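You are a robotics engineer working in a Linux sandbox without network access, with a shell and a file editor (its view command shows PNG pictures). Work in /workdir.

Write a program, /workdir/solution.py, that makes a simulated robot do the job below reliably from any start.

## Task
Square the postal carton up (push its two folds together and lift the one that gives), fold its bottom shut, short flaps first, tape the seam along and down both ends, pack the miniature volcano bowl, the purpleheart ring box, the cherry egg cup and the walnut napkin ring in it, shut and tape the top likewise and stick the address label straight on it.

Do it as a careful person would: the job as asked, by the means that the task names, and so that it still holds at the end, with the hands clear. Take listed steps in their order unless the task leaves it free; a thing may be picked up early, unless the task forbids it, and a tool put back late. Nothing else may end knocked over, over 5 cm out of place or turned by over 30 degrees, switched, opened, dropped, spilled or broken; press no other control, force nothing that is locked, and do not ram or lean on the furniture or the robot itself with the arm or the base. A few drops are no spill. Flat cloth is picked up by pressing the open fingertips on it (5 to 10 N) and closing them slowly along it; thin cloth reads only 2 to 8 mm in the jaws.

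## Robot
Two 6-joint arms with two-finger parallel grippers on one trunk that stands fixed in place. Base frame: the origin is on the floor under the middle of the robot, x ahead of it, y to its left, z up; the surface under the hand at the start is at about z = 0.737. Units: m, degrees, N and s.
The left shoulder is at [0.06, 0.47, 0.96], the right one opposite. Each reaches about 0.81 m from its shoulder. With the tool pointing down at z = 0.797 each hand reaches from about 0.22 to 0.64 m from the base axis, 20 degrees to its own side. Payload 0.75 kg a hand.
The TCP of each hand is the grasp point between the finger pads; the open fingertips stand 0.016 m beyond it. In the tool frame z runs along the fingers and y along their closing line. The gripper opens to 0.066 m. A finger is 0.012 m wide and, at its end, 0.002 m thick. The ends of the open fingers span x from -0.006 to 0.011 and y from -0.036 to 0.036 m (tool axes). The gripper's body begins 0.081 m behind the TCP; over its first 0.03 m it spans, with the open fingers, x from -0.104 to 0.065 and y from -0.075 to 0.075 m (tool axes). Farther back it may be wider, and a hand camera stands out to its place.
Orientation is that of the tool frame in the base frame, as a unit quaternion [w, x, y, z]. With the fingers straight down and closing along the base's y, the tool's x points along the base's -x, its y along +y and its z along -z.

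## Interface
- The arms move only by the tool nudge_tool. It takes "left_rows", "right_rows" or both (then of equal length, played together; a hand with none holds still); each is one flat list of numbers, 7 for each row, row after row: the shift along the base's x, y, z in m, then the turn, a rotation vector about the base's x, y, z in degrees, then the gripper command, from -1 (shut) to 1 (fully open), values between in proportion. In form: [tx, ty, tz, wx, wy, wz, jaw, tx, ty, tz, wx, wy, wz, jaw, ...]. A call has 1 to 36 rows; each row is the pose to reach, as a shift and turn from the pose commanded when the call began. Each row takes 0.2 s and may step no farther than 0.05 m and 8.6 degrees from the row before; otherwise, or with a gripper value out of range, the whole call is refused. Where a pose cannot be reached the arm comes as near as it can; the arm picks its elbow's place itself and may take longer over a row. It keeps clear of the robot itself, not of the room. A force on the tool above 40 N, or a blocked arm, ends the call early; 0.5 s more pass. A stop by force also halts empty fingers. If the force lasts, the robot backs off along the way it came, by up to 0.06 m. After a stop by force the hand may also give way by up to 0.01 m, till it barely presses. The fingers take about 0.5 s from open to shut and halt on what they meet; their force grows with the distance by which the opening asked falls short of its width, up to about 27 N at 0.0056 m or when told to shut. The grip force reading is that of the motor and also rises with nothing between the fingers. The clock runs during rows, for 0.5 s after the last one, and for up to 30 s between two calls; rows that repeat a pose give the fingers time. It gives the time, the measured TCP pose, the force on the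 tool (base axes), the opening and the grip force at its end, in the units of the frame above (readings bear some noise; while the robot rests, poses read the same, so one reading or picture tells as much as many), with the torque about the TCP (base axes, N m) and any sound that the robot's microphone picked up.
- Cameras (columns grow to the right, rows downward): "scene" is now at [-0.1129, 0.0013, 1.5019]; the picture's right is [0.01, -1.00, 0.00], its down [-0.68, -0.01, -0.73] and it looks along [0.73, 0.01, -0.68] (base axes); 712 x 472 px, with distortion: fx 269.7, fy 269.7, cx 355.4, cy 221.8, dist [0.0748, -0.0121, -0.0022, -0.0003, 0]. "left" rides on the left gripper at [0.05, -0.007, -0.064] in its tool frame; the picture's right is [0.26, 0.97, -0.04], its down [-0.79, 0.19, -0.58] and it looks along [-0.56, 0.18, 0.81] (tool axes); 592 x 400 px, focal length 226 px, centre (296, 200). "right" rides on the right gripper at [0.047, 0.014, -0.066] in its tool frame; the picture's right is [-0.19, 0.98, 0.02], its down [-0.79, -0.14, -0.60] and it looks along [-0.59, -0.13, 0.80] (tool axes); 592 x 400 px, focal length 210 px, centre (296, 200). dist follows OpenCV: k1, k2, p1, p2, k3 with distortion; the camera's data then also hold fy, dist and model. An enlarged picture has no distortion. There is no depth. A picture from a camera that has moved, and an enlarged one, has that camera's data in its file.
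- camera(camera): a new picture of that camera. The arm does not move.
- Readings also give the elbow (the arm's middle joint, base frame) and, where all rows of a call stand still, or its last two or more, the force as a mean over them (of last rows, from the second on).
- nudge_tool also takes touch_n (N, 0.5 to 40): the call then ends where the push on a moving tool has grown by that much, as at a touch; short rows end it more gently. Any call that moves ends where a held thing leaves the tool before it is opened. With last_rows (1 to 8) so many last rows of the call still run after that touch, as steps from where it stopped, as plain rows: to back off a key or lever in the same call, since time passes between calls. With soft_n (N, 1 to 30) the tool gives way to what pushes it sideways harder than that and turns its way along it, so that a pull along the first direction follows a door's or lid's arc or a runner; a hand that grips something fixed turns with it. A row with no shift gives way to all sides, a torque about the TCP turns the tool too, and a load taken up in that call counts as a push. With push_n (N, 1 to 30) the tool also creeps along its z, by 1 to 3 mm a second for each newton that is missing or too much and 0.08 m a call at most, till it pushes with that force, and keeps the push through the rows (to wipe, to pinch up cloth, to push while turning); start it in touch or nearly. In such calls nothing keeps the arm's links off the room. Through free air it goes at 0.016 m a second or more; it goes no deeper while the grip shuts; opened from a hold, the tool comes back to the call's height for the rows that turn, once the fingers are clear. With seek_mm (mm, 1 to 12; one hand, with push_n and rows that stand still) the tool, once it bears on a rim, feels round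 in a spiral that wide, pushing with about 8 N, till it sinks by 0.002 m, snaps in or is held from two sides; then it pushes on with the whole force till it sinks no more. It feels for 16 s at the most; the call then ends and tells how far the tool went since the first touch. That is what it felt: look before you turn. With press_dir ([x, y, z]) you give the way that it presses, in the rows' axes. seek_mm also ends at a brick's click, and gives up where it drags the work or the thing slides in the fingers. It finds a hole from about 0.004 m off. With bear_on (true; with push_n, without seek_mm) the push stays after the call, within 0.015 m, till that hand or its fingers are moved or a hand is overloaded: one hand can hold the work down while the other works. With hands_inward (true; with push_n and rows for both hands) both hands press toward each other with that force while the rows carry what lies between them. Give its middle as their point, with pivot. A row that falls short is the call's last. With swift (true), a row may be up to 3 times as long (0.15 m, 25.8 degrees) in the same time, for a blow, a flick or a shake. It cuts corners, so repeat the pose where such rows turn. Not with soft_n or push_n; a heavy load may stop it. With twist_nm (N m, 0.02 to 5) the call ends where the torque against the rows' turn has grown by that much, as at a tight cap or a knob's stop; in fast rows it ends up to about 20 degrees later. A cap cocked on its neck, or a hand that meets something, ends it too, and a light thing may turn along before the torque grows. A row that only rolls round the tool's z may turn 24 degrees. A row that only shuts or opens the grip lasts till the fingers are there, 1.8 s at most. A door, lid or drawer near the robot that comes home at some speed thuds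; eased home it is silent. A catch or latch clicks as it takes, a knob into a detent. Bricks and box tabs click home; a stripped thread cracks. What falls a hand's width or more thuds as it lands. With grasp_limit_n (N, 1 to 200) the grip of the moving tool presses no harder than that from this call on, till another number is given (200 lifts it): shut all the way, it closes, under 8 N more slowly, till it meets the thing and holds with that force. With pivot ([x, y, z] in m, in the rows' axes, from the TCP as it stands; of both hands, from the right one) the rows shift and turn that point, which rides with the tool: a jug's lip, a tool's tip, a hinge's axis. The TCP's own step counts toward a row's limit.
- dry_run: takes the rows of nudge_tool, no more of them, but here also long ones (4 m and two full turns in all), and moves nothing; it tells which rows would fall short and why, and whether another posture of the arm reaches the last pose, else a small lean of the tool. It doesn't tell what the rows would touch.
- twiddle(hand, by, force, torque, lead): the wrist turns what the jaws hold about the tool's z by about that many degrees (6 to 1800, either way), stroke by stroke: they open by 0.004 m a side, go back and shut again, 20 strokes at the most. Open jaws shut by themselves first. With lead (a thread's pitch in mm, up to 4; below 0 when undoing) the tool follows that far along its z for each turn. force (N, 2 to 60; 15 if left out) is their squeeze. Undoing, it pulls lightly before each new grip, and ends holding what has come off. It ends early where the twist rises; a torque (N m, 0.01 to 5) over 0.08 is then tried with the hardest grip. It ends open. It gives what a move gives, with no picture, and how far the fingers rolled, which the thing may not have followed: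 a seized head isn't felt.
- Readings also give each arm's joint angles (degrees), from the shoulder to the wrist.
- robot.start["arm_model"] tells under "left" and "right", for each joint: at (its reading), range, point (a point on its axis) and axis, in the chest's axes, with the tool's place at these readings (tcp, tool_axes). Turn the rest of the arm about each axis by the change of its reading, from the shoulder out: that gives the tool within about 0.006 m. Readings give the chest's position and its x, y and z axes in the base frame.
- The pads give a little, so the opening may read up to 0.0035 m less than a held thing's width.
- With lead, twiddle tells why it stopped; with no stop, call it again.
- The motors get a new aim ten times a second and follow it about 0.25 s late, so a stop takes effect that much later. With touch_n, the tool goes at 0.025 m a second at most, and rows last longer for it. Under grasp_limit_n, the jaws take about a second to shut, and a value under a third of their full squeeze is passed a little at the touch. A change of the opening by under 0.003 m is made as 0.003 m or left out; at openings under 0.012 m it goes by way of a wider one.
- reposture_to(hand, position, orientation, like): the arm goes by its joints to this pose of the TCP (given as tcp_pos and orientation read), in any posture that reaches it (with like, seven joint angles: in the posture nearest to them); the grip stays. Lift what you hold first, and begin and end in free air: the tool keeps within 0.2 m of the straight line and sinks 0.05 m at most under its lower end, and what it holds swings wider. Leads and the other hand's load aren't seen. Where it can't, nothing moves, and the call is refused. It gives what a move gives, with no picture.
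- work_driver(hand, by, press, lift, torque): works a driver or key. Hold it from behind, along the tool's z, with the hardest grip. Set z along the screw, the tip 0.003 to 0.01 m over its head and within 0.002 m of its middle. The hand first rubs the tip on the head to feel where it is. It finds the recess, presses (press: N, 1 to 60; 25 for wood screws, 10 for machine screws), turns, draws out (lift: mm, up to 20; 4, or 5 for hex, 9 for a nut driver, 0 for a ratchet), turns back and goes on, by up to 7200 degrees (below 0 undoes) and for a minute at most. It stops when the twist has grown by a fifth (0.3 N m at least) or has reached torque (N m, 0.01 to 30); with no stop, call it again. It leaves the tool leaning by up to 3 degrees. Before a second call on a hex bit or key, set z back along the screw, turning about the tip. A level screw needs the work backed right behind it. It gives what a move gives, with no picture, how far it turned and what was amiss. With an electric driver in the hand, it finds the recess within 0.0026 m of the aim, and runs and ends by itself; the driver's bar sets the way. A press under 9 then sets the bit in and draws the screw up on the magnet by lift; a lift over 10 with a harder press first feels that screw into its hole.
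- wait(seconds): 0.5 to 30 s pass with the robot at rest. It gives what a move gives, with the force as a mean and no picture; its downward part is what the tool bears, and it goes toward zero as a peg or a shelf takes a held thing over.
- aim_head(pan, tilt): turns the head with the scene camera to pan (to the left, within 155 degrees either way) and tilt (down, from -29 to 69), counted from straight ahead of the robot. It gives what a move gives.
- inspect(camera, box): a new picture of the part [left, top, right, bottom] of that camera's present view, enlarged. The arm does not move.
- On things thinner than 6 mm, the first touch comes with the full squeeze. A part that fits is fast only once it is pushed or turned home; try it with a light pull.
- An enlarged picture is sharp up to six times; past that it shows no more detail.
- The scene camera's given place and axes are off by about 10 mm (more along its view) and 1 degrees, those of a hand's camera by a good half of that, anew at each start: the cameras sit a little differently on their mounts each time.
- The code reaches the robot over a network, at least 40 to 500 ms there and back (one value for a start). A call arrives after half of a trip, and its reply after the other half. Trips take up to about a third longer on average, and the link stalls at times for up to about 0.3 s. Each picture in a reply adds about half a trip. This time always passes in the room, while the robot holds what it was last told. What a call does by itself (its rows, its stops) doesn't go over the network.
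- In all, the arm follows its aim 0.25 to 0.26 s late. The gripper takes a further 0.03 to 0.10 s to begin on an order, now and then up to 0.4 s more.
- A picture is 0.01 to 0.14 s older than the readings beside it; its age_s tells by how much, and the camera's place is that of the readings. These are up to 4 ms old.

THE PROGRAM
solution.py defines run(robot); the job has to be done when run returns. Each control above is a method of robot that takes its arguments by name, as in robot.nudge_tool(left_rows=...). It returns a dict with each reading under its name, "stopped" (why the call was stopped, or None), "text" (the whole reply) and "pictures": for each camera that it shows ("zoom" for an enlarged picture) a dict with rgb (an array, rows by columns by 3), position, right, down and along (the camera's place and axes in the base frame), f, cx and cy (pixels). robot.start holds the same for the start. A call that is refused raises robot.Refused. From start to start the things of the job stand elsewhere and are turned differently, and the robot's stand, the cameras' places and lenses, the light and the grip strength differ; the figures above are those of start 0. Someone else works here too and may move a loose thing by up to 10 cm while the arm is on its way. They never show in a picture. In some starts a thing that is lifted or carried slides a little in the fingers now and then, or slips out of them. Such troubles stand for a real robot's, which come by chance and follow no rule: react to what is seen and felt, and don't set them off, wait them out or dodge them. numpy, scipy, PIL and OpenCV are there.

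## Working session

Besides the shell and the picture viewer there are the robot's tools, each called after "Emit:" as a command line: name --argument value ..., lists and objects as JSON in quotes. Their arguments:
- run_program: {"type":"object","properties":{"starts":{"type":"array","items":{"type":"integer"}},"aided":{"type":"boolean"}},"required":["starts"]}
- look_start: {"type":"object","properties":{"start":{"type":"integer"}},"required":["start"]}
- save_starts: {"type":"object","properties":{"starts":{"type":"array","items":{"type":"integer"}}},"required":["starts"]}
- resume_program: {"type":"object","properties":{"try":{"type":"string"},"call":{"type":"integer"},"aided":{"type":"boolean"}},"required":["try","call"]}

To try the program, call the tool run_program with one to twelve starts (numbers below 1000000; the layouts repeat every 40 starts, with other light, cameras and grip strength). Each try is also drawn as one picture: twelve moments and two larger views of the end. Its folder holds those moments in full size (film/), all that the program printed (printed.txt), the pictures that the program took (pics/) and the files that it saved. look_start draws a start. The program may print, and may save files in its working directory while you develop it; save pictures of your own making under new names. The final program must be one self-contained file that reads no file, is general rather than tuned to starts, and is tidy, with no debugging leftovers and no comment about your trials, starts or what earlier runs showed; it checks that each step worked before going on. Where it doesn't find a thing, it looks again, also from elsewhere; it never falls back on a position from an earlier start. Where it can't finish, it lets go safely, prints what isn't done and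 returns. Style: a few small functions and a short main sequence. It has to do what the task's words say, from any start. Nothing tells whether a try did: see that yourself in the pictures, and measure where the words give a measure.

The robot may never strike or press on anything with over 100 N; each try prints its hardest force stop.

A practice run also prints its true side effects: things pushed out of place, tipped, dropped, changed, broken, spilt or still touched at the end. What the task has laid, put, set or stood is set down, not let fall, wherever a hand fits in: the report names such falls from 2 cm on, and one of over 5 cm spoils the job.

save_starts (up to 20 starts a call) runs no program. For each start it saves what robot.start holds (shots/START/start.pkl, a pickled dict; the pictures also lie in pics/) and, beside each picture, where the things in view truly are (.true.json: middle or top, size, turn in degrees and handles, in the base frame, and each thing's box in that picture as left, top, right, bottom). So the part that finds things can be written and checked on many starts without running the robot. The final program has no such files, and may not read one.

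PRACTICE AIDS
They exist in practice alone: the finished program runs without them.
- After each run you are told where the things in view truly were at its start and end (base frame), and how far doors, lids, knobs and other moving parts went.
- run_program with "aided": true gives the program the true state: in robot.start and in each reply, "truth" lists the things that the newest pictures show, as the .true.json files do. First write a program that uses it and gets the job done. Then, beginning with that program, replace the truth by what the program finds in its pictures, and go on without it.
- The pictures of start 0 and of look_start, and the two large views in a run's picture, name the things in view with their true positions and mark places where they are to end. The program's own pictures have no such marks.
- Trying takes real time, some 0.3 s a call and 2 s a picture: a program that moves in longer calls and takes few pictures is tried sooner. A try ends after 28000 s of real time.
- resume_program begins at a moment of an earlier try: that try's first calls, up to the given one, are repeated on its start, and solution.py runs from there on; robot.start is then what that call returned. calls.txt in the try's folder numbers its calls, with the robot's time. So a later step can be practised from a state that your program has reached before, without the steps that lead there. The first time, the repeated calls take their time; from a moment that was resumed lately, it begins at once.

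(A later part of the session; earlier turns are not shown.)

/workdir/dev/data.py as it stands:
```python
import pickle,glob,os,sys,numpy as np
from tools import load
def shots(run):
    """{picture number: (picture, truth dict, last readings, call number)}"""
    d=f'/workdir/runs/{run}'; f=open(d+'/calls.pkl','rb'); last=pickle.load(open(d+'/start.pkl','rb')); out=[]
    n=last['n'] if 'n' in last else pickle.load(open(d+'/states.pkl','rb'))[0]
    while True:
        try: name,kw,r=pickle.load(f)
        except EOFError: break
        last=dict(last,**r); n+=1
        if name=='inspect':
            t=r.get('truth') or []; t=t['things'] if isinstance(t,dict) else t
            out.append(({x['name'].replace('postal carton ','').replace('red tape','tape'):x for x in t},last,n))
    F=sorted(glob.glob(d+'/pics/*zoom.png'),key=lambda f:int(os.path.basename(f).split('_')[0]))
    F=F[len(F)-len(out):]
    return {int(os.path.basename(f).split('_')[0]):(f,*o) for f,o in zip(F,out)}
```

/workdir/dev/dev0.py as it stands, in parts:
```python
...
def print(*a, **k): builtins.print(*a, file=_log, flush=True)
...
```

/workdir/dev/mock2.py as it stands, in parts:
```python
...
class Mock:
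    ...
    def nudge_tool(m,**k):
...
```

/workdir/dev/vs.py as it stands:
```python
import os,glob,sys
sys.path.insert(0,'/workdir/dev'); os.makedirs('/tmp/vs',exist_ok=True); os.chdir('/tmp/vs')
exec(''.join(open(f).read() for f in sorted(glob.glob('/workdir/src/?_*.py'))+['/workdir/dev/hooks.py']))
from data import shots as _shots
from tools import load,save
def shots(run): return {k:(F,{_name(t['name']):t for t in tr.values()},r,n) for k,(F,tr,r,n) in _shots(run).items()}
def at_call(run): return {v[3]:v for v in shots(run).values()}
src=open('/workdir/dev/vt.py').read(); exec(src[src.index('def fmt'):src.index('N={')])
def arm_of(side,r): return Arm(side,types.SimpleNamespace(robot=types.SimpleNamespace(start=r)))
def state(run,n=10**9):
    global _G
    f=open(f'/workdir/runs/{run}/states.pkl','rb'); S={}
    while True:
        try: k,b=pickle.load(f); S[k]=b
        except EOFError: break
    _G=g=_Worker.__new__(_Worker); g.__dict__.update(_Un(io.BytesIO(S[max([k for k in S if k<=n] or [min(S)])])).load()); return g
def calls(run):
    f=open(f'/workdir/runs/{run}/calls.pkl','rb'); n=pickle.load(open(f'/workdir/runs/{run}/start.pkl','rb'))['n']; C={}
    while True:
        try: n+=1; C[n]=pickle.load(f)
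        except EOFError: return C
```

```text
truly, at the start (base frame, m): postal carton middle [0.378, -0.197, 0.737], turned -66.0 degrees; miniature volcano bowl middle [0.305, 0.05, 0.745], turned 159.0 degrees; postal carton inside top [0.337, -0.215, 0.814], turned -66.0 degrees; purpleheart ring box middle [0.302, -0.039, 0.756], turned 15.0 degrees; cherry egg cup middle [0.426, 0.004, 0.757], turned 81.0 degrees; walnut napkin ring middle [0.446, 0.082, 0.752], turned -117.0 degrees; address label middle [0.554, 0.014, 0.81], turned -98.0 degrees; jaw screw middle [0.374, 0.173, 0.769], turned -172.0 degrees; jaw screw middle [0.42, 0.18, 0.769], turned -172.0 degrees; postal carton back wall middle [0.438, -0.334, 0.746], turned to 178.0 degrees (shut 90.0, open 0.0); postal carton back bottom flap middle [0.356, -0.37, 0.746], turned to 0.0 degrees (shut 90.0, open 0.0); screw rack middle [0.465, 0.187, 0.754], turned -82.0 degrees; red hex key middle [0.564, 0.201, 0.792], turned -82.0 degrees; postal carton back top flap middle [0.519, -0.299, 0.746], turned to 0.0 degrees (shut 90.0, open 0.0); postal carton left top flap middle [0.444, -0.135, 0.744], turned to 0.0 degrees (shut 90.0, open 0.0); label feeder middle [0.58, 0.011, 0.773], turned -98.0 degrees
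truly, at the end (base frame, m): postal carton middle [0.427, -0.056, 0.788], turned -25.0 degrees; miniature volcano bowl middle [0.363, -0.074, 0.752], turned -89.0 degrees; postal carton inside top [0.395, -0.126, 0.743], turned -25.0 degrees; purpleheart ring box middle [0.426, -0.1, 0.762], turned 50.0 degrees; cherry egg cup middle [0.367, -0.152, 0.763], turned -93.0 degrees; walnut napkin ring middle [0.428, -0.186, 0.759], turned 90.0 degrees; address label middle [0.405, -0.103, 0.84], turned -114.0 degrees; dovetail jaw middle [0.383, 0.531, 0.749], turned 133.0 degrees; dovetail jaw middle [0.391, 0.357, 0.749], turned 24.0 degrees; dovetail jaw middle [0.482, 0.441, 0.749], turned 113.0 degrees; red tape gun middle [0.478, -0.546, 0.764], turned 48.0 degrees; jaw screw middle [0.374, 0.173, 0.769], turned -172.0 degrees; jaw screw middle [0.42, 0.18, 0.769], turned -172.0 degrees; postal carton back top flap middle [0.381, -0.162, 0.838], turned to 90.1 degrees (shut 90.0, open 0.0); postal carton right top flap middle [0.458, -0.156, 0.834], turned to 90.0 degrees (shut 90.0, open 0.0); red hex key middle [0.564, 0.201, 0.792], turned -82.0 degrees
truly, parts that move: postal carton back wall turns from 90 (shut) to 0 (open) degrees: 178 at the start, 45 to 178 on the way, 91.3 at the end; postal carton back bottom flap turns from 90 (shut) to 0 (open) degrees: 0 at the start, -10.9 to 90.4 on the way, 90 at the end; postal carton back top flap turns from 90 (shut) to 0 (open) degrees: 0 at the start, -45.5 to 90.3 on the way, 90.1 at the end; postal carton left top flap turns from 90 (shut) to 0 (open) degrees: 0 at the start, 0 to 152.3 on the way, 90 at the end; postal carton front top flap turns from 90 (shut) to 0 (open) degrees: 0 at the start, -41.9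 to 90.3 on the way, 90.3 at the end; postal carton left wall turns from 90 (shut) to 0 (open) degrees: 2 at the start, 2 to 135 on the way, 88.7 at the end; postal carton left bottom flap turns from 90 (shut) to 0 (open) degrees: 0 at the start, 0 to 150 on the way, 89.7 at the end; postal carton front bottom flap turns from 90 (shut) to 0 (open) degrees: 0 at the start, -1.4 to 90.4 on the way, 90 at the end

start 11: the program ran to its end; ended at 453 s after 266 calls; force stops 0; side effects: none; picture: runs/092_start11/film.png
truly, at the start (base frame, m): miniature volcano bowl middle [0.407, 0.194, 0.75], turned -32.0 degrees; postal carton inside top [0.457, -0.085, 0.818], turned -111.0 degrees; purpleheart ring box middle [0.321, -0.002, 0.759], turned 169.0 degrees; cherry egg cup middle [0.407, 0.093, 0.759], turned -57.0 degrees; walnut napkin ring middle [0.47, 0.09, 0.755], turned -8.0 degrees; address label middle [0.586, 0.148, 0.815], turned -89.0 degrees; postal carton back bottom flap middle [0.363, -0.21, 0.751], turned to 0.0 degrees (shut 90.0, open 0.0); postal carton back wall middle [0.446, -0.241, 0.751], turned to 178.0 degrees (shut 90.0, open 0.0); postal carton front bottom flap middle [0.416, -0.07, 0.742], turned to 0.0 degrees (shut 90.0, open 0.0); postal carton left bottom flap middle [0.43, -0.043, 0.748], turned to 0.0 degrees (shut 90.0, open 0.0); jaw screw middle [0.384, 0.27, 0.774], turned -166.0 degrees; postal carton left wall middle [0.509, -0.073, 0.748], turned to 2.0 degrees (shut 90.0, open 0.0); postal carton back top flap middle [0.529, -0.272, 0.751], turned to 0.0 degrees (shut 90.0, open 0.0); postal carton front top flap middle [0.582, -0.132, 0.742], turned to 0.0 degrees (shut 90.0, open 0.0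); postal carton left top flap middle [0.589, -0.102, 0.748], turned to 0.0 degrees (shut 90.0, open 0.0); screw rack middle [0.473, 0.292, 0.758], turned -76.0 degrees
truly, at the end (base frame, m): postal carton middle [0.404, 0.15, 0.742], turned -95.0 degrees; miniature volcano bowl middle [0.432, 0.265, 0.752], turned 29.0 degrees; postal carton inside top [0.36, 0.154, 0.818], turned -95.0 degrees; purpleheart ring box middle [0.295, 0.286, 0.759], turned -85.0 degrees; cherry egg cup middle [0.335, 0.276, 0.762], turned -47.0 degrees; walnut napkin ring middle [0.488, 0.27, 0.755], turned 49.0 degrees; address label middle [0.586, 0.148, 0.815], turned -89.0 degrees; jaw screw middle [0.38, 0.31, 0.774], turned -173.0 degrees; dovetail jaw middle [0.336, 0.55, 0.753], turned -9.0 degrees; jaw screw middle [0.426, 0.314, 0.774], turned -174.0 degrees; jaw screw middle [0.471, 0.32, 0.774], turned -173.0 degrees; dovetail jaw middle [0.328, 0.625, 0.753], turned 121.0 degrees; postal carton left bottom flap middle [0.324, 0.206, 0.793], turned to 1.3 degrees (shut 90.0, open 0.0); red hex key middle [0.57, 0.334, 0.797], turned -84.0 degrees; screw rack middle [0.471, 0.321, 0.758], turned -84.0 degrees; dovetail jaw middle [0.403, 0.631, 0.753], turned 147.0 degrees
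truly, parts that move: postal carton back bottom flap turns from 90 (shut) to 0 (open) degrees: 0 at the start, 0 to 0 on the way, -0 at the end; postal carton back wall turns from 90 (shut) to 0 (open) degrees: 178 at the start, 81.4 to 178 on the way, 139.8 at the end; postal carton front bottom flap turns from 90 (shut) to 0 (open) degrees: 0 at the start, 0 to 0.4 on the way, 0.4 at the end; postal carton left bottom flap turns from 90 (shut) to 0 (open) degrees: 0 at the start, 0 to 2 on the way, 1.3 at the end; postal carton left wall turns from 90 (shut) to 0 (open) degrees: 2 at the start, 2 to 98.6 on the way, 40.2 at the end; postal carton back top flap turns from 90 (shut) to 0 (open) degrees: 0 at the start, 0 to 0 on the way, 0 at the end; postal carton front top flap turns from 90 (shut) to 0 (open) degrees: 0 at the start, 0 to 0.1 on the way, 0.1 at the end; postal carton left top flap turns from 90 (shut) to 0 (open) degrees: 0 at the start, 0 to 1.7 on the way, 1.7 at the end

start 68: the program ran to its end; ended at 1431 s after 723 calls; force stops 1, the hardest at 65 N; side effects: none; picture: runs/092_start68/film.png
truly, at the start (base frame, m): postal carton middle [0.38, -0.021, 0.742], turned -87.0 degrees; miniature volcano bowl middle [0.284, 0.175, 0.75], turned 37.0 degrees; postal carton inside top [0.335, -0.023, 0.819], turned -87.0 degrees; purpleheart ring box middle [0.649, 0.099, 0.76], turned 5.0 degrees; cherry egg cup middle [0.365, 0.213, 0.762], turned 164.0 degrees; walnut napkin ring middle [0.398, 0.282, 0.755], turned -82.0 degrees; address label middle [0.563, 0.239, 0.815], turned -112.0 degrees; red hex key middle [0.523, 0.385, 0.797], turned -92.0 degrees; jaw screw middle [0.424, 0.389, 0.774], turned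 178.0 degrees; jaw screw middle [0.469, 0.387, 0.774], turned 178.0 degrees; jaw screw middle [0.378, 0.39, 0.774], turned 178.0 degrees; screw rack middle [0.424, 0.389, 0.759], turned -92.0 degrees; jaw screw middle [0.332, 0.392, 0.774], turned 178.0 degrees; label feeder middle [0.587, 0.229, 0.778], turned -112.0 degrees; postal carton back bottom flap middle [0.299, -0.175, 0.751], turned to 0.0 degrees (shut 90.0, open 0.0); postal carton front bottom flap middle [0.291, -0.025, 0.742], turned to 0.0 degrees (shut 90.0, open 0.0)
truly, at the end (base frame, m): postal carton middle [0.417, -0.04, 0.793], turned -9.0 degrees; cherry egg cup middle [0.388, -0.141, 0.767], turned -37.0 degrees; walnut napkin ring middle [0.455, -0.159, 0.763], turned 139.0 degrees; address label middle [0.413, -0.084, 0.845], turned -99.0 degrees; jaw screw middle [0.332, 0.392, 0.774], turned 178.0 degrees; jaw screw middle [0.378, 0.39, 0.774], turned 178.0 degrees; jaw screw middle [0.424, 0.389, 0.774], turned 178.0 degrees; red hex key middle [0.523, 0.385, 0.797], turned -92.0 degrees; screw rack middle [0.424, 0.389, 0.759], turned -92.0 degrees; jaw screw middle [0.469, 0.387, 0.774], turned 178.0 degrees; dovetail jaw middle [0.309, 0.592, 0.754], turned 10.0 degrees; red tape gun middle [0.483, -0.372, 0.769], turned 39.0 degrees; dovetail jaw middle [0.456, 0.666, 0.754], turned 86.0 degrees; postal carton back top flap middle [0.403, -0.154, 0.843], turned to 90.1 degrees (shut 90.0, open 0.0); postal carton back wall middle [0.397, -0.192, 0.793], turned to 91.8 degrees (shut 90.0, open 0.0); dovetail jaw middle [0.388, 0.744, 0.754], turned 102.0 degrees
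truly, parts that move: postal carton back bottom flap turns from 90 (shut) to 0 (open) degrees: 0 at the start, -9.6 to 90.5 on the way, 90 at the end; postal carton front bottom flap turns from 90 (shut) to 0 (open) degrees: 0 at the start, -1.3 to 90.5 on the way, 90 at the end; postal carton left bottom flap turns from 90 (shut) to 0 (open) degrees: 0 at the start, 0 to 153.6 on the way, 89.7 at the end; postal carton left wall turns from 90 (shut) to 0 (open) degrees: 2 at the start, 2 to 135 on the way, 88.2 at the end; postal carton left top flap turns from 90 (shut) to 0 (open) degrees: 0 at the start, 0 to 151.2 on the way, 90 at the end; postal carton front top flap turns from 90 (shut) to 0 (open) degrees: 0 at the start, -31.2 to 90.3 on the way, 90.3 at the end; postal carton back top flap turns from 90 (shut) to 0 (open) degrees: 0 at the start, -45.8 to 90.3 on the way, 90.1 at the end; postal carton back wall turns from 90 (shut) to 0 (open) degrees: 178 at the start, 45 to 178 on the way, 91.8 at the end

start 55: the program ran to its end; ended at 826 s after 420 calls; force stops 0; side effects: none; picture: runs/092_start55/film.png
truly, at the start (base frame, m): postal carton middle [0.386, -0.164, 0.743], turned 5.0 degrees; miniature volcano bowl middle [0.399, 0.034, 0.752], turned 169.0 degrees; postal carton inside top [0.39, -0.208, 0.82], turned 5.0 degrees; purpleheart ring box middle [0.372, 0.152, 0.762], turned 170.0 degrees; cherry egg cup middle [0.311, 0.004, 0.762], turned 22.0 degrees; walnut napkin ring middle [0.308, 0.147, 0.757], turned 29.0 degrees; address label middle [0.5, 0.074, 0.817], turned -90.0 degrees; red hex key middle [0.516, 0.214, 0.798], turned -117.0 degrees; jaw screw middle [0.385, 0.279, 0.775], turned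 153.0 degrees; jaw screw middle [0.426, 0.258, 0.775], turned 153.0 degrees; jaw screw middle [0.344, 0.299, 0.775], turned 153.0 degrees; jaw screw middle [0.467, 0.238, 0.775], turned 153.0 degrees; screw rack middle [0.426, 0.258, 0.76], turned -117.0 degrees; label feeder middle [0.526, 0.074, 0.779], turned -90.0 degrees; postal carton left bottom flap middle [0.363, -0.251, 0.75], turned to 0.0 degrees (shut 90.0, open 0.0); postal carton left wall middle [0.356, -0.166, 0.75], turned to 2.0 degrees (shut 90.0, open 0.0)
truly, at the end (base frame, m): postal carton middle [0.414, -0.097, 0.868], turned 163.0 degrees; miniature volcano bowl middle [0.361, 0.209, 0.752], turned 70.0 degrees; postal carton inside top [0.392, -0.171, 0.912], turned 163.0 degrees; purpleheart ring box middle [0.372, 0.152, 0.762], turned 170.0 degrees; cherry egg cup middle [0.442, 0.163, 0.762], turned -19.0 degrees; walnut napkin ring middle [0.286, 0.213, 0.757], turned 30.0 degrees; address label middle [0.5, 0.074, 0.817], turned -90.0 degrees; postal carton back bottom flap middle [0.372, -0.213, 0.941], turned to 53.3 degrees (shut 90.0, open 0.0); jaw screw middle [0.344, 0.299, 0.775], turned 153.0 degrees; dovetail jaw middle [0.385, 0.523, 0.755], turned -42.0 degrees; jaw screw middle [0.385, 0.279, 0.775], turned 153.0 degrees; postal carton back wall middle [0.363, -0.242, 0.867], turned to 92.6 degrees (shut 90.0, open 0.0); postal carton left bottom flap middle [0.455, -0.188, 0.914], turned to 90.8 degrees (shut 90.0, open 0.0); jaw screw middle [0.426, 0.258, 0.775], turned 153.0 degrees; dovetail jaw middle [0.384, 0.654, 0.755], turned 84.0 degrees; postal carton left wall middle [0.491, -0.201, 0.868], turned to 87.4 degrees (shut 90.0, open 0.0)
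truly, parts that move: postal carton left bottom flap turns from 90 (shut) to 0 (open) degrees: 0 at the start, 0 to 151.7 on the way, 90.8 at the end; postal carton left wall turns from 90 (shut) to 0 (open) degrees: 2 at the start, 2 to 135 on the way, 87.4 at the end; postal carton left top flap turns from 90 (shut) to 0 (open) degrees: 0 at the start, 0 to 0.8 on the way, 0.8 at the end; postal carton front top flap turns from 90 (shut) to 0 (open) degrees: 0 at the start, -4.2 to 0.3 on the way, -4.2 at the end; postal carton back top flap turns from 90 (shut) to 0 (open) degrees: 0 at the start, 0 to 18.7 on the way, 8.9 at the end; postal carton back wall turns from 90 (shut) to 0 (open) degrees: 178 at the start, 45 to 178 on the way, 92.6 at the end; postal carton back bottom flap turns from 90 (shut) to 0 (open) degrees: 0 at the start, -11.9 to 90.4 on the way, 53.3 at the end; postal carton front bottom flap turns from 90 (shut) to 0 (open) degrees: 0 at the start, -1.3 to 6.4 on the way, 6.4 at the end

start 66: the program ran to its end; ended at 1298 s after 658 calls; force stops 0; side effects: none; picture: runs/092_start66/film.png
truly, at the start (base frame, m): postal carton middle [0.372, -0.2, 0.743], turned -97.0 degrees; miniature volcano bowl middle [0.455, -0.019, 0.752], turned 62.0 degrees; postal carton inside top [0.328, -0.194, 0.82], turned -97.0 degrees; purpleheart ring box middle [0.402, 0.1, 0.762], turned -109.0 degrees; cherry egg cup middle [0.306, 0.032, 0.762], turned -10.0 degrees; walnut napkin ring middle [0.34, 0.105, 0.757], turned -75.0 degrees; address label middle [0.58, 0.0, 0.816], turned -122.0 degrees; postal carton back top flap middle [0.441, -0.36, 0.752], turned to 0.0 degrees (shut 90.0, open 0.0); postal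 carton back wall middle [0.353, -0.348, 0.752], turned to 178.0 degrees (shut 90.0, open 0.0); postal carton front top flap middle [0.46, -0.211, 0.743], turned to 0.0 degrees (shut 90.0, open 0.0); jaw screw middle [0.409, 0.218, 0.775], turned 155.0 degrees; jaw screw middle [0.45, 0.199, 0.775], turned 155.0 degrees; postal carton back bottom flap middle [0.265, -0.337, 0.752], turned to 0.0 degrees (shut 90.0, open 0.0); postal carton left top flap middle [0.46, -0.181, 0.749], turned to 0.0 degrees (shut 90.0, open 0.0); red tape gun middle [0.464, -0.54, 0.77], turned 32.0 degrees; jaw screw middle [0.492, 0.179, 0.775], turned 155.0 degrees
truly, at the end (base frame, m): postal carton middle [0.423, -0.02, 0.794], turned -16.0 degrees; miniature volcano bowl middle [0.365, -0.05, 0.759], turned 105.0 degrees; postal carton inside top [0.402, -0.093, 0.749], turned -16.0 degrees; purpleheart ring box middle [0.427, -0.062, 0.767], turned -104.0 degrees; cherry egg cup middle [0.384, -0.114, 0.767], turned 137.0 degrees; walnut napkin ring middle [0.441, -0.142, 0.764], turned 165.0 degrees; address label middle [0.412, -0.065, 0.846], turned -105.0 degrees; dovetail jaw middle [0.367, 0.469, 0.755], turned 22.0 degrees; dovetail jaw middle [0.358, 0.35, 0.755], turned -10.0 degrees; dovetail jaw middle [0.492, 0.56, 0.755], turned 140.0 degrees; jaw screw middle [0.409, 0.218, 0.775], turned 155.0 degrees; red tape gun middle [0.459, -0.544, 0.77], turned 32.0 degrees; dovetail jaw middle [0.553, 0.515, 0.755], turned 72.0 degrees; jaw screw middle [0.45, 0.199, 0.775], turned 155.0 degrees; postal carton back top flap middle [0.394, -0.131, 0.844], turned to 90.1 degrees (shut 90.0, open 0.0); jaw screw middle [0.492, 0.179, 0.775], turned 155.0 degrees
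truly, parts that move: postal carton back top flap turns from 90 (shut) to 0 (open) degrees: 0 at the start, -44.2 to 90.3 on the way, 90.1 at the end; postal carton back wall turns from 90 (shut) to 0 (open) degrees: 178 at the start, 45 to 178 on the way, 91.1 at the end; postal carton front top flap turns from 90 (shut) to 0 (open) degrees: 0 at the start, -36.8 to 90.3 on the way, 90.3 at the end; postal carton back bottom flap turns from 90 (shut) to 0 (open) degrees: 0 at the start, -8.9 to 90.5 on the way, 90 at the end; postal carton left top flap turns from 90 (shut) to 0 (open) degrees: 0 at the start, 0 to 148.3 on the way, 90 at the end; postal carton left wall turns from 90 (shut) to 0 (open) degrees: 2 at the start, 2 to 100.5 on the way, 88.9 at the end; postal carton left bottom flap turns from 90 (shut) to 0 (open) degrees: 0 at the start, 0 to 154.4 on the way, 89.7 at the end; postal carton front bottom flap turns from 90 (shut) to 0 (open) degrees: 0 at the start, -1.3 to 90.5 on the way, 90 at the end

start 56: the program ran to its end; ended at 1304 s after 695 calls; force stops 1, the hardest at 40 N; side effects: none; picture: runs/092_start56/film.png
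truly, at the start (base frame, m): postal carton middle [0.426, -0.13, 0.75], turned -89.0 degrees; miniature volcano bowl middle [0.274, 0.127, 0.758], turned 46.0 degrees; postal carton inside top [0.382, -0.131, 0.827], turned -89.0 degrees; purpleheart ring box middle [0.451, 0.139, 0.769], turned -168.0 degrees; cherry egg cup middle [0.277, 0.029, 0.768], turned 65.0 degrees; walnut napkin ring middle [0.365, 0.15, 0.764], turned -89.0 degrees; address label middle [0.542, 0.073, 0.823], turned -89.0 degrees; postal carton left bottom flap middle [0.341, -0.101, 0.756], turned to 0.0 degrees (shut 90.0, open 0.0); postal carton front bottom flap middle [0.338, -0.132, 0.75], turned to 0.0 degrees (shut 90.0, open 0.0); postal carton back bottom flap middle [0.341, -0.281, 0.759], turned to 0.0 degrees (shut 90.0, open 0.0); postal carton left wall middle [0.426, -0.099, 0.756], turned to 2.0 degrees (shut 90.0, open 0.0); jaw screw middle [0.334, 0.248, 0.782], turned -173.0 degrees; postal carton back wall middle [0.43, -0.279, 0.759], turned to 178.0 degrees (shut 90.0, open 0.0); jaw screw middle [0.38, 0.253, 0.782], turned -173.0 degrees; postal carton left top flap middle [0.511, -0.097, 0.756], turned to 0.0 degrees (shut 90.0, open 0.0); postal carton front top flap middle [0.515, -0.127, 0.75], turned to 0.0 degrees (shut 90.0, open 0.0)
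truly, at the end (base frame, m): postal carton middle [0.43, -0.052, 0.8], turned -21.0 degrees; miniature volcano bowl middle [0.37, -0.076, 0.765], turned 98.0 degrees; postal carton inside top [0.403, -0.124, 0.756], turned -21.0 degrees; purpleheart ring box middle [0.433, -0.091, 0.775], turned 138.0 degrees; cherry egg cup middle [0.381, -0.146, 0.773], turned -176.0 degrees; walnut napkin ring middle [0.438, -0.173, 0.771], turned 126.0 degrees; address label middle [0.414, -0.099, 0.853], turned -109.0 degrees; dovetail jaw middle [0.274, 0.479, 0.762], turned -11.0 degrees; dovetail jaw middle [0.327, 0.593, 0.762], turned 92.0 degrees; jaw screw middle [0.334, 0.248, 0.782], turned -173.0 degrees; jaw screw middle [0.38, 0.253, 0.782], turned -173.0 degrees; dovetail jaw middle [0.423, 0.579, 0.762], turned 117.0 degrees; red hex key middle [0.525, 0.27, 0.805], turned -83.0 degrees; red tape gun middle [0.445, -0.475, 0.777], turned 40.0 degrees; screw rack middle [0.425, 0.258, 0.767], turned -83.0 degrees; dovetail jaw middle [0.523, 0.591, 0.762], turned 67.0 degrees
truly, parts that move: postal carton left bottom flap turns from 90 (shut) to 0 (open) degrees: 0 at the start, -0.1 to 152.1 on the way, 89.7 at the end; postal carton front bottom flap turns from 90 (shut) to 0 (open) degrees: 0 at the start, -1.4 to 90.5 on the way, 90 at the end; postal carton back bottom flap turns from 90 (shut) to 0 (open) degrees: 0 at the start, -6.3 to 90.5 on the way, 90 at the end; postal carton left wall turns from 90 (shut) to 0 (open) degrees: 2 at the start, 2 to 135 on the way, 88.8 at the end; postal carton back wall turns from 90 (shut) to 0 (open) degrees: 178 at the start, 45 to 178 on the way, 91.2 at the end; postal carton left top flap turns from 90 (shut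) to 0 (open) degrees: 0 at the start, 0 to 149.5 on the way, 90 at the end; postal carton front top flap turns from 90 (shut) to 0 (open) degrees: 0 at the start, -39.3 to 90.3 on the way, 90.3 at the end; postal carton back top flap turns from 90 (shut) to 0 (open) degrees: 0 at the start, -45 to 90.3 on the way, 90.2 at the end
```

```bash
cd /workdir; for s in 41 21 22 23 24 27 29 11 68 55 66 56; do grep -hE "square:|over:|passed its limit" runs/092_start$s/log.txt | sed "s/^/$s/" | cut -c1-135 | head -4; done
```

```text
41  208 square: 356 -39 748 yaw -84 tilt 2 a 100  | l 6 2 1 F -2 9 11 g 66 | r -3 7 8 F -4 -4 19 g 42
41  212 over: 358 -22 744 yaw -85 tilt 0 a 135  | l 3 -1 3 F 3 -2 -2 g 66 | r -0 -2 -1 F -4 -9 8 g 42
21  203 square: 406 -86 751 yaw -97 tilt 2 a 98  | l 10 5 4 F -2 5 8 g 66 | r 2 4 10 F -3 -3 23 g 43
21  207 over: 410 -67 748 yaw -97 tilt 0 a 135  | l 3 4 -1 F 4 -2 -2 g 66 | r 0 -3 -6 F -4 -6 6 g 43
22  241 square: 430 -71 741 yaw -90 tilt 0 a 101 bl2 | l 5 1 1 F -0 4 5 g 66 | r -0 5 -4 F -3 -5 8 g 43
22  ! 243 stopped in row 19 (right hand): the force on the tool passed its limit at 40 N (the readings are from after the stop)
23  181 square: 371 -138 752 yaw -92 tilt 2 a 100  | l 6 2 3 F -4 9 9 g 66 | r 1 6 9 F -4 -3 24 g 44
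23  185 over: 379 96 748 yaw -91 tilt 0 a 37  | l 3 1 -0 F 4 -2 -2 g 66 | r -2 -3 -10 F -3 -7 2 g 43
23  221 square: 366 -68 752 yaw -93 tilt 2 a 100  | l 3 1 5 F -3 7 10 g 65 | r -0 8 12 F -3 -3 24 g 43
23  225 over: 376 -84 748 yaw -93 tilt 0 a 135  | l -2 0 -3 F 4 -1 -2 g 66 | r 9 -6 26 F -8 -15 29 g 43
24  199 square: 364 -95 746 yaw -86 tilt 2 a 100  | l 7 5 5 F -2 8 11 g 66 | r 0 9 8 F -3 -3 23 g 43
24  203 over: 361 -71 742 yaw -86 tilt 0 a 135  | l -0 3 -1 F 4 -3 -2 g 66 | r -3 -1 -10 F -3 -7 1 g 43
27  199 square: 369 -73 738 yaw -92 tilt 2 a 99  | l 5 4 6 F -4 14 17 g 66 | r 0 6 7 F -2 -2 20 g 43
27  203 over: 375 -75 734 yaw -91 tilt 0 a 135  | l 1 -0 -0 F 5 -2 -3 g 66 | r 5 -4 12 F -4 -9 21 g 43
29  247 square: 358 -160 741 yaw -87 tilt 2 a 101  | l 11 -1 13 F -3 9 13 g 65 | r -0 9 13 F -4 -3 29 g 43
29  ! 249 stopped in row 19 (right hand): the force on the tool passed its limit at 41 N (the readings are from after the stop)
11  202 square: 380 -86 746 yaw -91 tilt 2 a 99  | l 7 4 1 F 0 5 6 g 65 | r 2 4 9 F -2 -3 23 g 43
11  206 over: 404 150 742 yaw -95 tilt 0 a 40  | l 1 3 -2 F 4 -2 -2 g 65 | r -0 -4 -11 F -3 -7 3 g 43
68  175 square: 346 -14 746 yaw -75 tilt 2 a 101  | l 2 4 4 F -5 13 16 g 66 | r -4 8 8 F -3 -5 19 g 43
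68  179 over: 358 -19 742 yaw -76 tilt 0 a 135  | l -1 1 -0 F 3 -3 -2 g 66 | r 11 -7 17 F -2 -10 23 g 44
68  ! 484 stopped in row 4 (left hand): the force on the tool passed its limit at 65 N (the readings are from after the stop)
55  272 square: 344 -57 747 yaw -74 tilt 2 a 101  | l 7 8 -1 F -5 6 8 g 66 | r -2 6 5 F -5 -7 19 g 43
55  276 over: 356 -61 743 yaw -74 tilt 0 a 135  | l 5 2 1 F 2 -3 -2 g 66 | r 12 -5 16 F -3 -11 25 g 43
66  201 square: 377 -177 747 yaw -93 tilt 2 a 100  | l 5 1 2 F 2 2 3 g 66 | r 3 3 6 F -4 -4 18 g 43
66  205 over: 380 -179 743 yaw -93 tilt 0 a 135  | l -3 -1 -2 F 4 -2 -2 g 66 | r 8 -8 13 F -5 -12 26 g 44
56  184 square: 429 -121 753 yaw -90 tilt 2 a 97 bl5 | l 5 3 4 F -3 8 12 g 66 | r 3 5 6 F -2 -4 20 g 43
56  ! 186 stopped in row 19 (right hand): the force on the tool passed its limit at 40 N (the readings are from after the stop)
```

```bash
cd /workdir/dev && cat > t19.py <<'E'
from vs import *
C=calls('092_start11')
for n in range(200,206): print(n,C[n][0],{k:len(v)//7 for k,v in C[n][1].items() if 'rows' in k})
open('/workdir/solution.py','w').write('''
import numpy as np
from scipy.spatial.transform import Rotation as Rot
LEFT=np.array(%r).reshape(-1,7); RIGHT=np.array(%r).reshape(-1,7)
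def show(robot,tag):
    r=robot.inspect(camera="scene",box=[250,130,430,280]); tr=r["truth"]; tr=tr["things"] if isinstance(tr,dict) else tr
    print(tag,np.round(np.array(r["right_tcp_pos"])*1000),r["right_contact_force"],[(t["name"][14:],t["centre"],t.get("tilt"),t.get("now")) for t in tr if t["name"].endswith(("carton","wall"))])
def run(robot):
    show(robot,"start")
    for side,rows,k in (("left",LEFT,4),("right",RIGHT,3)):
        base=np.zeros(7)
        for i in range(0,len(rows),k):
            part=rows[i:i+k].copy(); part[:,:3]-=base[:3]; part[:,3:6]=(Rot.from_rotvec(part[:,3:6],degrees=True)*Rot.from_rotvec(base[3:6],degrees=True).inv()).as_rotvec(degrees=True)
            robot.nudge_tool(**{side+"_rows":part.ravel().tolist()}); base=rows[i:i+k][-1]; show(robot,side)
'''%(np.round(C[203][1]['left_rows'],5).tolist(),np.round(C[204][1]['right_rows'],5).tolist()))
E
python t19.py
```

```text
200 inspect {}
201 nudge_tool {'left_rows': 22, 'right_rows': 22}
202 inspect {}
203 nudge_tool {'left_rows': 9}
204 nudge_tool {'right_rows': 19}
205 wait {}
```

Emit:
resume_program --try "092_start11" --call 202 --aided true

```text
start 11: the program crashed; ended at 341 s after 1 calls; force stops 0; side effects: pk carton back is still touched; pk carton right is still touched; pk carton left bottom is still touched; picture: runs/093_start11/film.png
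truly, at the start (base frame, m): miniature volcano bowl middle [0.407, 0.194, 0.75], turned -32.0 degrees; postal carton inside top [0.457, -0.085, 0.818], turned -111.0 degrees; purpleheart ring box middle [0.321, -0.002, 0.759], turned 169.0 degrees; cherry egg cup middle [0.407, 0.093, 0.759], turned -57.0 degrees; walnut napkin ring middle [0.47, 0.09, 0.755], turned -8.0 degrees; address label middle [0.586, 0.148, 0.815], turned -89.0 degrees; postal carton back bottom flap middle [0.363, -0.21, 0.751], turned to 0.0 degrees (shut 90.0, open 0.0); postal carton back wall middle [0.446, -0.241, 0.751], turned to 178.0 degrees (shut 90.0, open 0.0); postal carton front bottom flap middle [0.416, -0.07, 0.742], turned to 0.0 degrees (shut 90.0, open 0.0); postal carton left bottom flap middle [0.43, -0.043, 0.748], turned to 0.0 degrees (shut 90.0, open 0.0); jaw screw middle [0.384, 0.27, 0.774], turned -166.0 degrees; postal carton left wall middle [0.509, -0.073, 0.748], turned to 2.0 degrees (shut 90.0, open 0.0); postal carton back top flap middle [0.529, -0.272, 0.751], turned to 0.0 degrees (shut 90.0, open 0.0); postal carton front top flap middle [0.582, -0.132, 0.742], turned to 0.0 degrees (shut 90.0, open 0.0); postal carton left top flap middle [0.589, -0.102, 0.748], turned to 0.0 degrees (shut 90.0, open 0.0); screw rack middle [0.473, 0.292, 0.758], turned -76.0 degrees
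truly, at the end (base frame, m): postal carton middle [0.38, -0.086, 0.746], turned -91.0 degrees; miniature volcano bowl middle [0.407, 0.194, 0.75], turned -32.0 degrees; postal carton inside top [0.335, -0.089, 0.822], turned -91.0 degrees; purpleheart ring box middle [0.303, 0.254, 0.759], turned -91.0 degrees; cherry egg cup middle [0.307, 0.18, 0.759], turned -58.0 degrees; walnut napkin ring middle [0.47, 0.09, 0.755], turned -8.0 degrees; address label middle [0.586, 0.148, 0.815], turned -89.0 degrees; postal carton left wall middle [0.381, 0.029, 0.826], turned to 98.7 degrees (shut 90.0, open 0.0); postal carton left bottom flap middle [0.296, 0.029, 0.826], turned to 2.0 degrees (shut 90.0, open 0.0); postal carton right wall middle [0.379, -0.184, 0.818], turned to 98.7 degrees (shut 90.0, open 0.0); postal carton back wall middle [0.38, -0.069, 0.898], turned to 81.3 degrees (shut 90.0, open 0.0); postal carton right bottom flap middle [0.294, -0.184, 0.818], turned to -0.0 degrees (shut 90.0, open 0.0); postal carton right top flap middle [0.464, -0.185, 0.818], turned to -0.0 degrees (shut 90.0, open 0.0); postal carton front bottom flap middle [0.291, -0.086, 0.746], turned to 0.4 degrees (shut 90.0, open 0.0); postal carton back bottom flap middle [0.291, -0.068, 0.898], turned to 0.0 degrees (shut 90.0, open 0.0); postal carton left top flap middle [0.466, 0.028, 0.826], turned to 0.0 degrees (shut 90.0, open 0.0)
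truly, parts that move: postal carton back bottom flap turns from 90 (shut) to 0 (open) degrees: 0 at the start, 0 to 0 on the way, 0 at the end; postal carton back wall turns from 90 (shut) to 0 (open) degrees: 178 at the start, 81.3 to 178 on the way, 81.3 at the end; postal carton front bottom flap turns from 90 (shut) to 0 (open) degrees: 0 at the start, 0 to 0.4 on the way, 0.4 at the end; postal carton left bottom flap turns from 90 (shut) to 0 (open) degrees: 0 at the start, 0 to 2 on the way, 2 at the end; postal carton left wall turns from 90 (shut) to 0 (open) degrees: 2 at the start, 2 to 98.7 on the way, 98.7 at the end; postal carton back top flap turns from 90 (shut) to 0 (open) degrees: 0 at the start, 0 to 0 on the way, 0 at the end; postal carton front top flap turns from 90 (shut) to 0 (open) degrees: 0 at the start, 0 to 0.1 on the way, 0.1 at the end; postal carton left top flap turns from 90 (shut) to 0 (open) degrees: 0 at the start, 0 to 0 on the way, 0 at the end
Traceback (most recent call last):
  File "solution.py", line 9, in run
    show(robot,"start")
    ~~~~^^^^^^^^^^^^^^^
  File "solution.py", line 7, in show
    print(tag,np.round(np.array(r["right_tcp_pos"])*1000),r["right_contact_force"],[(t["name"][14:],t["centre"],t.get("tilt"),t.get("now")) for t in tr if t["name"].endswith(("carton","wall"))])
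                                ~^^^^^^^^^^^^^^^^^
KeyError: 'right_tcp_pos'
```

```bash
cd /workdir && sed -i 's/def show(robot,tag):/def show(robot,tag,q):/; s/r\["right_tcp_pos"\]/q["right_tcp_pos"]/; s/r\["right_contact_force"\]/q["right_contact_force"]/; s/show(robot,"start")/show(robot,"start",robot.wait(seconds=0.5))/; s/            robot.nudge_tool/            q=robot.nudge_tool/; s/show(robot,side)/show(robot,side,q)/' solution.py && python3 -m py_compile solution.py
```

```text
(no output)
```

Emit:
resume_program --try "092_start11" --call 202 --aided true

```text
start 11: the program ran to its end; ended at 357 s after 22 calls; force stops 0; side effects: pk carton right is still touched; picture: runs/094_start11/film.png
truly, at the start (base frame, m): miniature volcano bowl middle [0.407, 0.194, 0.75], turned -32.0 degrees; postal carton inside top [0.457, -0.085, 0.818], turned -111.0 degrees; purpleheart ring box middle [0.321, -0.002, 0.759], turned 169.0 degrees; cherry egg cup middle [0.407, 0.093, 0.759], turned -57.0 degrees; walnut napkin ring middle [0.47, 0.09, 0.755], turned -8.0 degrees; address label middle [0.586, 0.148, 0.815], turned -89.0 degrees; postal carton back bottom flap middle [0.363, -0.21, 0.751], turned to 0.0 degrees (shut 90.0, open 0.0); postal carton back wall middle [0.446, -0.241, 0.751], turned to 178.0 degrees (shut 90.0, open 0.0); postal carton front bottom flap middle [0.416, -0.07, 0.742], turned to 0.0 degrees (shut 90.0, open 0.0); postal carton left bottom flap middle [0.43, -0.043, 0.748], turned to 0.0 degrees (shut 90.0, open 0.0); jaw screw middle [0.384, 0.27, 0.774], turned -166.0 degrees; postal carton left wall middle [0.509, -0.073, 0.748], turned to 2.0 degrees (shut 90.0, open 0.0); postal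 carton back top flap middle [0.529, -0.272, 0.751], turned to 0.0 degrees (shut 90.0, open 0.0); postal carton front top flap middle [0.582, -0.132, 0.742], turned to 0.0 degrees (shut 90.0, open 0.0); postal carton left top flap middle [0.589, -0.102, 0.748], turned to 0.0 degrees (shut 90.0, open 0.0); screw rack middle [0.473, 0.292, 0.758], turned -76.0 degrees
truly, at the end (base frame, m): postal carton middle [0.382, -0.1, 0.742], turned -89.0 degrees; miniature volcano bowl middle [0.407, 0.194, 0.75], turned -32.0 degrees; postal carton inside top [0.337, -0.101, 0.818], turned -89.0 degrees; purpleheart ring box middle [0.303, 0.254, 0.759], turned -91.0 degrees; cherry egg cup middle [0.307, 0.18, 0.759], turned -58.0 degrees; address label middle [0.586, 0.148, 0.815], turned -89.0 degrees; postal carton right wall middle [0.383, -0.153, 0.798], turned to 135.0 degrees (shut 90.0, open 0.0); postal carton back wall middle [0.379, 0.007, 0.851], turned to 45.0 degrees (shut 90.0, open 0.0); postal carton right top flap middle [0.468, -0.151, 0.798], turned to -0.0 degrees (shut 90.0, open 0.0); postal carton right bottom flap middle [0.298, -0.155, 0.798], turned to -0.0 degrees (shut 90.0, open 0.0); postal carton back top flap middle [0.468, 0.008, 0.851], turned to 0.0 degrees (shut 90.0, open 0.0); postal carton back bottom flap middle [0.29, 0.005, 0.851], turned to 0.0 degrees (shut 90.0, open 0.0); postal carton front top flap middle [0.47, -0.098, 0.742], turned to 0.1 degrees (shut 90.0, open 0.0); postal carton front bottom flap middle [0.293, -0.102, 0.742], turned to 0.4 degrees (shut 90.0, open 0.0); postal carton left wall middle [0.378, 0.06, 0.795], turned to 135.0 degrees (shut 90.0, open 0.0); postal carton left bottom flap middle [0.293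, 0.057, 0.796], turned to 1.3 degrees (shut 90.0, open 0.0)
truly, parts that move: postal carton back bottom flap turns from 90 (shut) to 0 (open) degrees: 0 at the start, 0 to 0 on the way, 0 at the end; postal carton back wall turns from 90 (shut) to 0 (open) degrees: 178 at the start, 45 to 178 on the way, 45 at the end; postal carton front bottom flap turns from 90 (shut) to 0 (open) degrees: 0 at the start, 0 to 0.4 on the way, 0.4 at the end; postal carton left bottom flap turns from 90 (shut) to 0 (open) degrees: 0 at the start, 0 to 2 on the way, 1.3 at the end; postal carton left wall turns from 90 (shut) to 0 (open) degrees: 2 at the start, 2 to 135 on the way, 135 at the end; postal carton back top flap turns from 90 (shut) to 0 (open) degrees: 0 at the start, 0 to 0 on the way, 0 at the end; postal carton front top flap turns from 90 (shut) to 0 (open) degrees: 0 at the start, 0 to 0.1 on the way, 0.1 at the end; postal carton left top flap turns from 90 (shut) to 0 (open) degrees: 0 at the start, 0 to 0 on the way, 0 at the end
[0.381, 0.029, 0.826], None, 98.7), ('right wall', [0.379, -0.184, 0.818], None, 98.7), ('back wall', [0.38, -0.069, 0.898], None, 81.3)]
left [ 373. -171.  903.] [-0.9, -1.2, 23.6] [('', [0.38, -0.086, 0.742], 0, None), ('left wall', [0.38, 0.03, 0.818], None, 96.8), ('right wall', [0.379, -0.184, 0.818], None, 96.8), ('back wall', [0.38, -0.068, 0.894], None, 83.2)]
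left [ 373. -171.  903.] [0.3, -2.1, 22.6] [('', [0.38, -0.086, 0.742], 0, None), ('right wall', [0.379, -0.184, 0.818], None, 96.9), ('back wall', [0.38, -0.068, 0.894], None, 83.1), ('left wall', [0.38, 0.03, 0.818], None, 96.9)]
left [ 373. -171.  903.] [-1.7, -2.1, 23.6] [('', [0.38, -0.086, 0.742], 0, None), ('right wall', [0.379, -0.184, 0.818], None, 96.9), ('back wall', [0.38, -0.068, 0.894], None, 83.1), ('left wall', [0.38, 0.03, 0.818], None, 96.9)]
right [ 373. -153.  898.] [-2.0, -3.9, 9.0] [('', [0.379, -0.085, 0.742], 0, None), ('right wall', [0.379, -0.172, 0.816], None, 105.3), ('back wall', [0.38, -0.045, 0.89], None, 74.7), ('left wall', [0.38, 0.041, 0.816], None, 105.3)]
right [ 371. -138.  890.] [0.9, 1.8, 19.2] [('', [0.379, -0.085, 0.742], 0, None), ('right wall', [0.379, -0.165, 0.814], None, 111.3), ('back wall', [0.38, -0.031, 0.885], None, 68.7), ('left wall', [0.38, 0.049, 0.813], None, 111.3)]
right [ 368. -128.  867.] [-1.0, -1.0, 4.5] [('', [0.375, -0.118, 0.742], 0, None), ('right wall', [0.376, -0.177, 0.802], None, 129.7), ('back wall', [0.374, -0.022, 0.861], None, 50.3), ('left wall', [0.373, 0.036, 0.8], None, 129.7)]
right [ 370. -120.  857.] [-6.2, -8.9, 6.9] [('', [0.377, -0.119, 0.742], 0, None), ('right wall', [0.377, -0.172, 0.798], None, 135.0), ('back wall', [0.375, -0.013, 0.851], None, 45.0), ('left wall', [0.375, 0.04, 0.795], None, 135.0)]
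right [ 376. -112.  857.] [-3.3, -11.0, 17.3] [('', [0.379, -0.111, 0.742], 0, None), ('right wall', [0.38, -0.164, 0.798], None, 135.0), ('back wall', [0.378, -0.005, 0.851], None, 45.0), ('left wall', [0.377, 0.048, 0.795], None, 135.0)]
right [ 381. -102.  857.] [-3.4, -10.4, 26.5] [('', [0.381, -0.101, 0.742], 0, None), ('right wall', [0.382, -0.154, 0.798], None, 135.0), ('back wall', [0.379, 0.005, 0.851], None, 45.0), ('left wall', [0.378, 0.058, 0.795], None, 135.0)]
right [ 383. -101.  857.] [-6.3, -16.9, 28.5] [('', [0.382, -0.1, 0.742], 0, None), ('right wall', [0.383, -0.153, 0.798], None, 135.0), ('back wall', [0.379, 0.007, 0.851], None, 45.0), ('left wall', [0.378, 0.06, 0.795], None, 135.0)]
```

```bash
cd /workdir && cat runs/094_start11/printed.txt | sed "s/None//g; s/[][(),']//g; s/ wall//g; s/0\././g" | cut -c1-200; ls runs/094_start11/pics | head -30
```

```text
start  373. -171.  903. -1.7 -2.6 23.6  .38 -.086 .746 2  left .381 .029 .826  98.7 right .379 -.184 .818  98.7 back .38 -.069 .898  81.3
left  373. -171.  903. -.9 -1.2 23.6  .38 -.086 .742 0  left .38 .03 .818  96.8 right .379 -.184 .818  96.8 back .38 -.068 .894  83.2
left  373. -171.  903. .3 -2.1 22.6  .38 -.086 .742 0  right .379 -.184 .818  96.9 back .38 -.068 .894  83.1 left .38 .03 .818  96.9
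left  373. -171.  903. -1.7 -2.1 23.6  .38 -.086 .742 0  right .379 -.184 .818  96.9 back .38 -.068 .894  83.1 left .38 .03 .818  96.9
right  373. -153.  898. -2.0 -3.9 9.0  .379 -.085 .742 0  right .379 -.172 .816  105.3 back .38 -.045 .89  74.7 left .38 .041 .816  105.3
right  371. -138.  89. .9 1.8 19.2  .379 -.085 .742 0  right .379 -.165 .814  111.3 back .38 -.031 .885  68.7 left .38 .049 .813  111.3
right  368. -128.  867. -1.0 -1.0 4.5  .375 -.118 .742 0  right .376 -.177 .802  129.7 back .374 -.022 .861  5.3 left .373 .036 .8  129.7
right  37. -12.  857. -6.2 -8.9 6.9  .377 -.119 .742 0  right .377 -.172 .798  135.0 back .375 -.013 .851  45.0 left .375 .04 .795  135.0
right  376. -112.  857. -3.3 -11.0 17.3  .379 -.111 .742 0  right .38 -.164 .798  135.0 back .378 -.005 .851  45.0 left .377 .048 .795  135.0
right  381. -102.  857. -3.4 -1.4 26.5  .381 -.101 .742 0  right .382 -.154 .798  135.0 back .379 .005 .851  45.0 left .378 .058 .795  135.0
right  383. -101.  857. -6.3 -16.9 28.5  .382 -.1 .742 0  right .383 -.153 .798  135.0 back .379 .007 .851  45.0 left .378 .06 .795  135.0
238_zoom.json
238_zoom.png
240_zoom.json
240_zoom.png
242_zoom.json
242_zoom.png
244_zoom.json
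244_zoom.png
246_zoom.json
246_zoom.png
248_zoom.json
248_zoom.png
250_zoom.json
250_zoom.png
252_zoom.json
252_zoom.png
254_zoom.json
254_zoom.png
256_zoom.json
256_zoom.png
258_zoom.json
258_zoom.png
260_zoom.json
260_zoom.png
```

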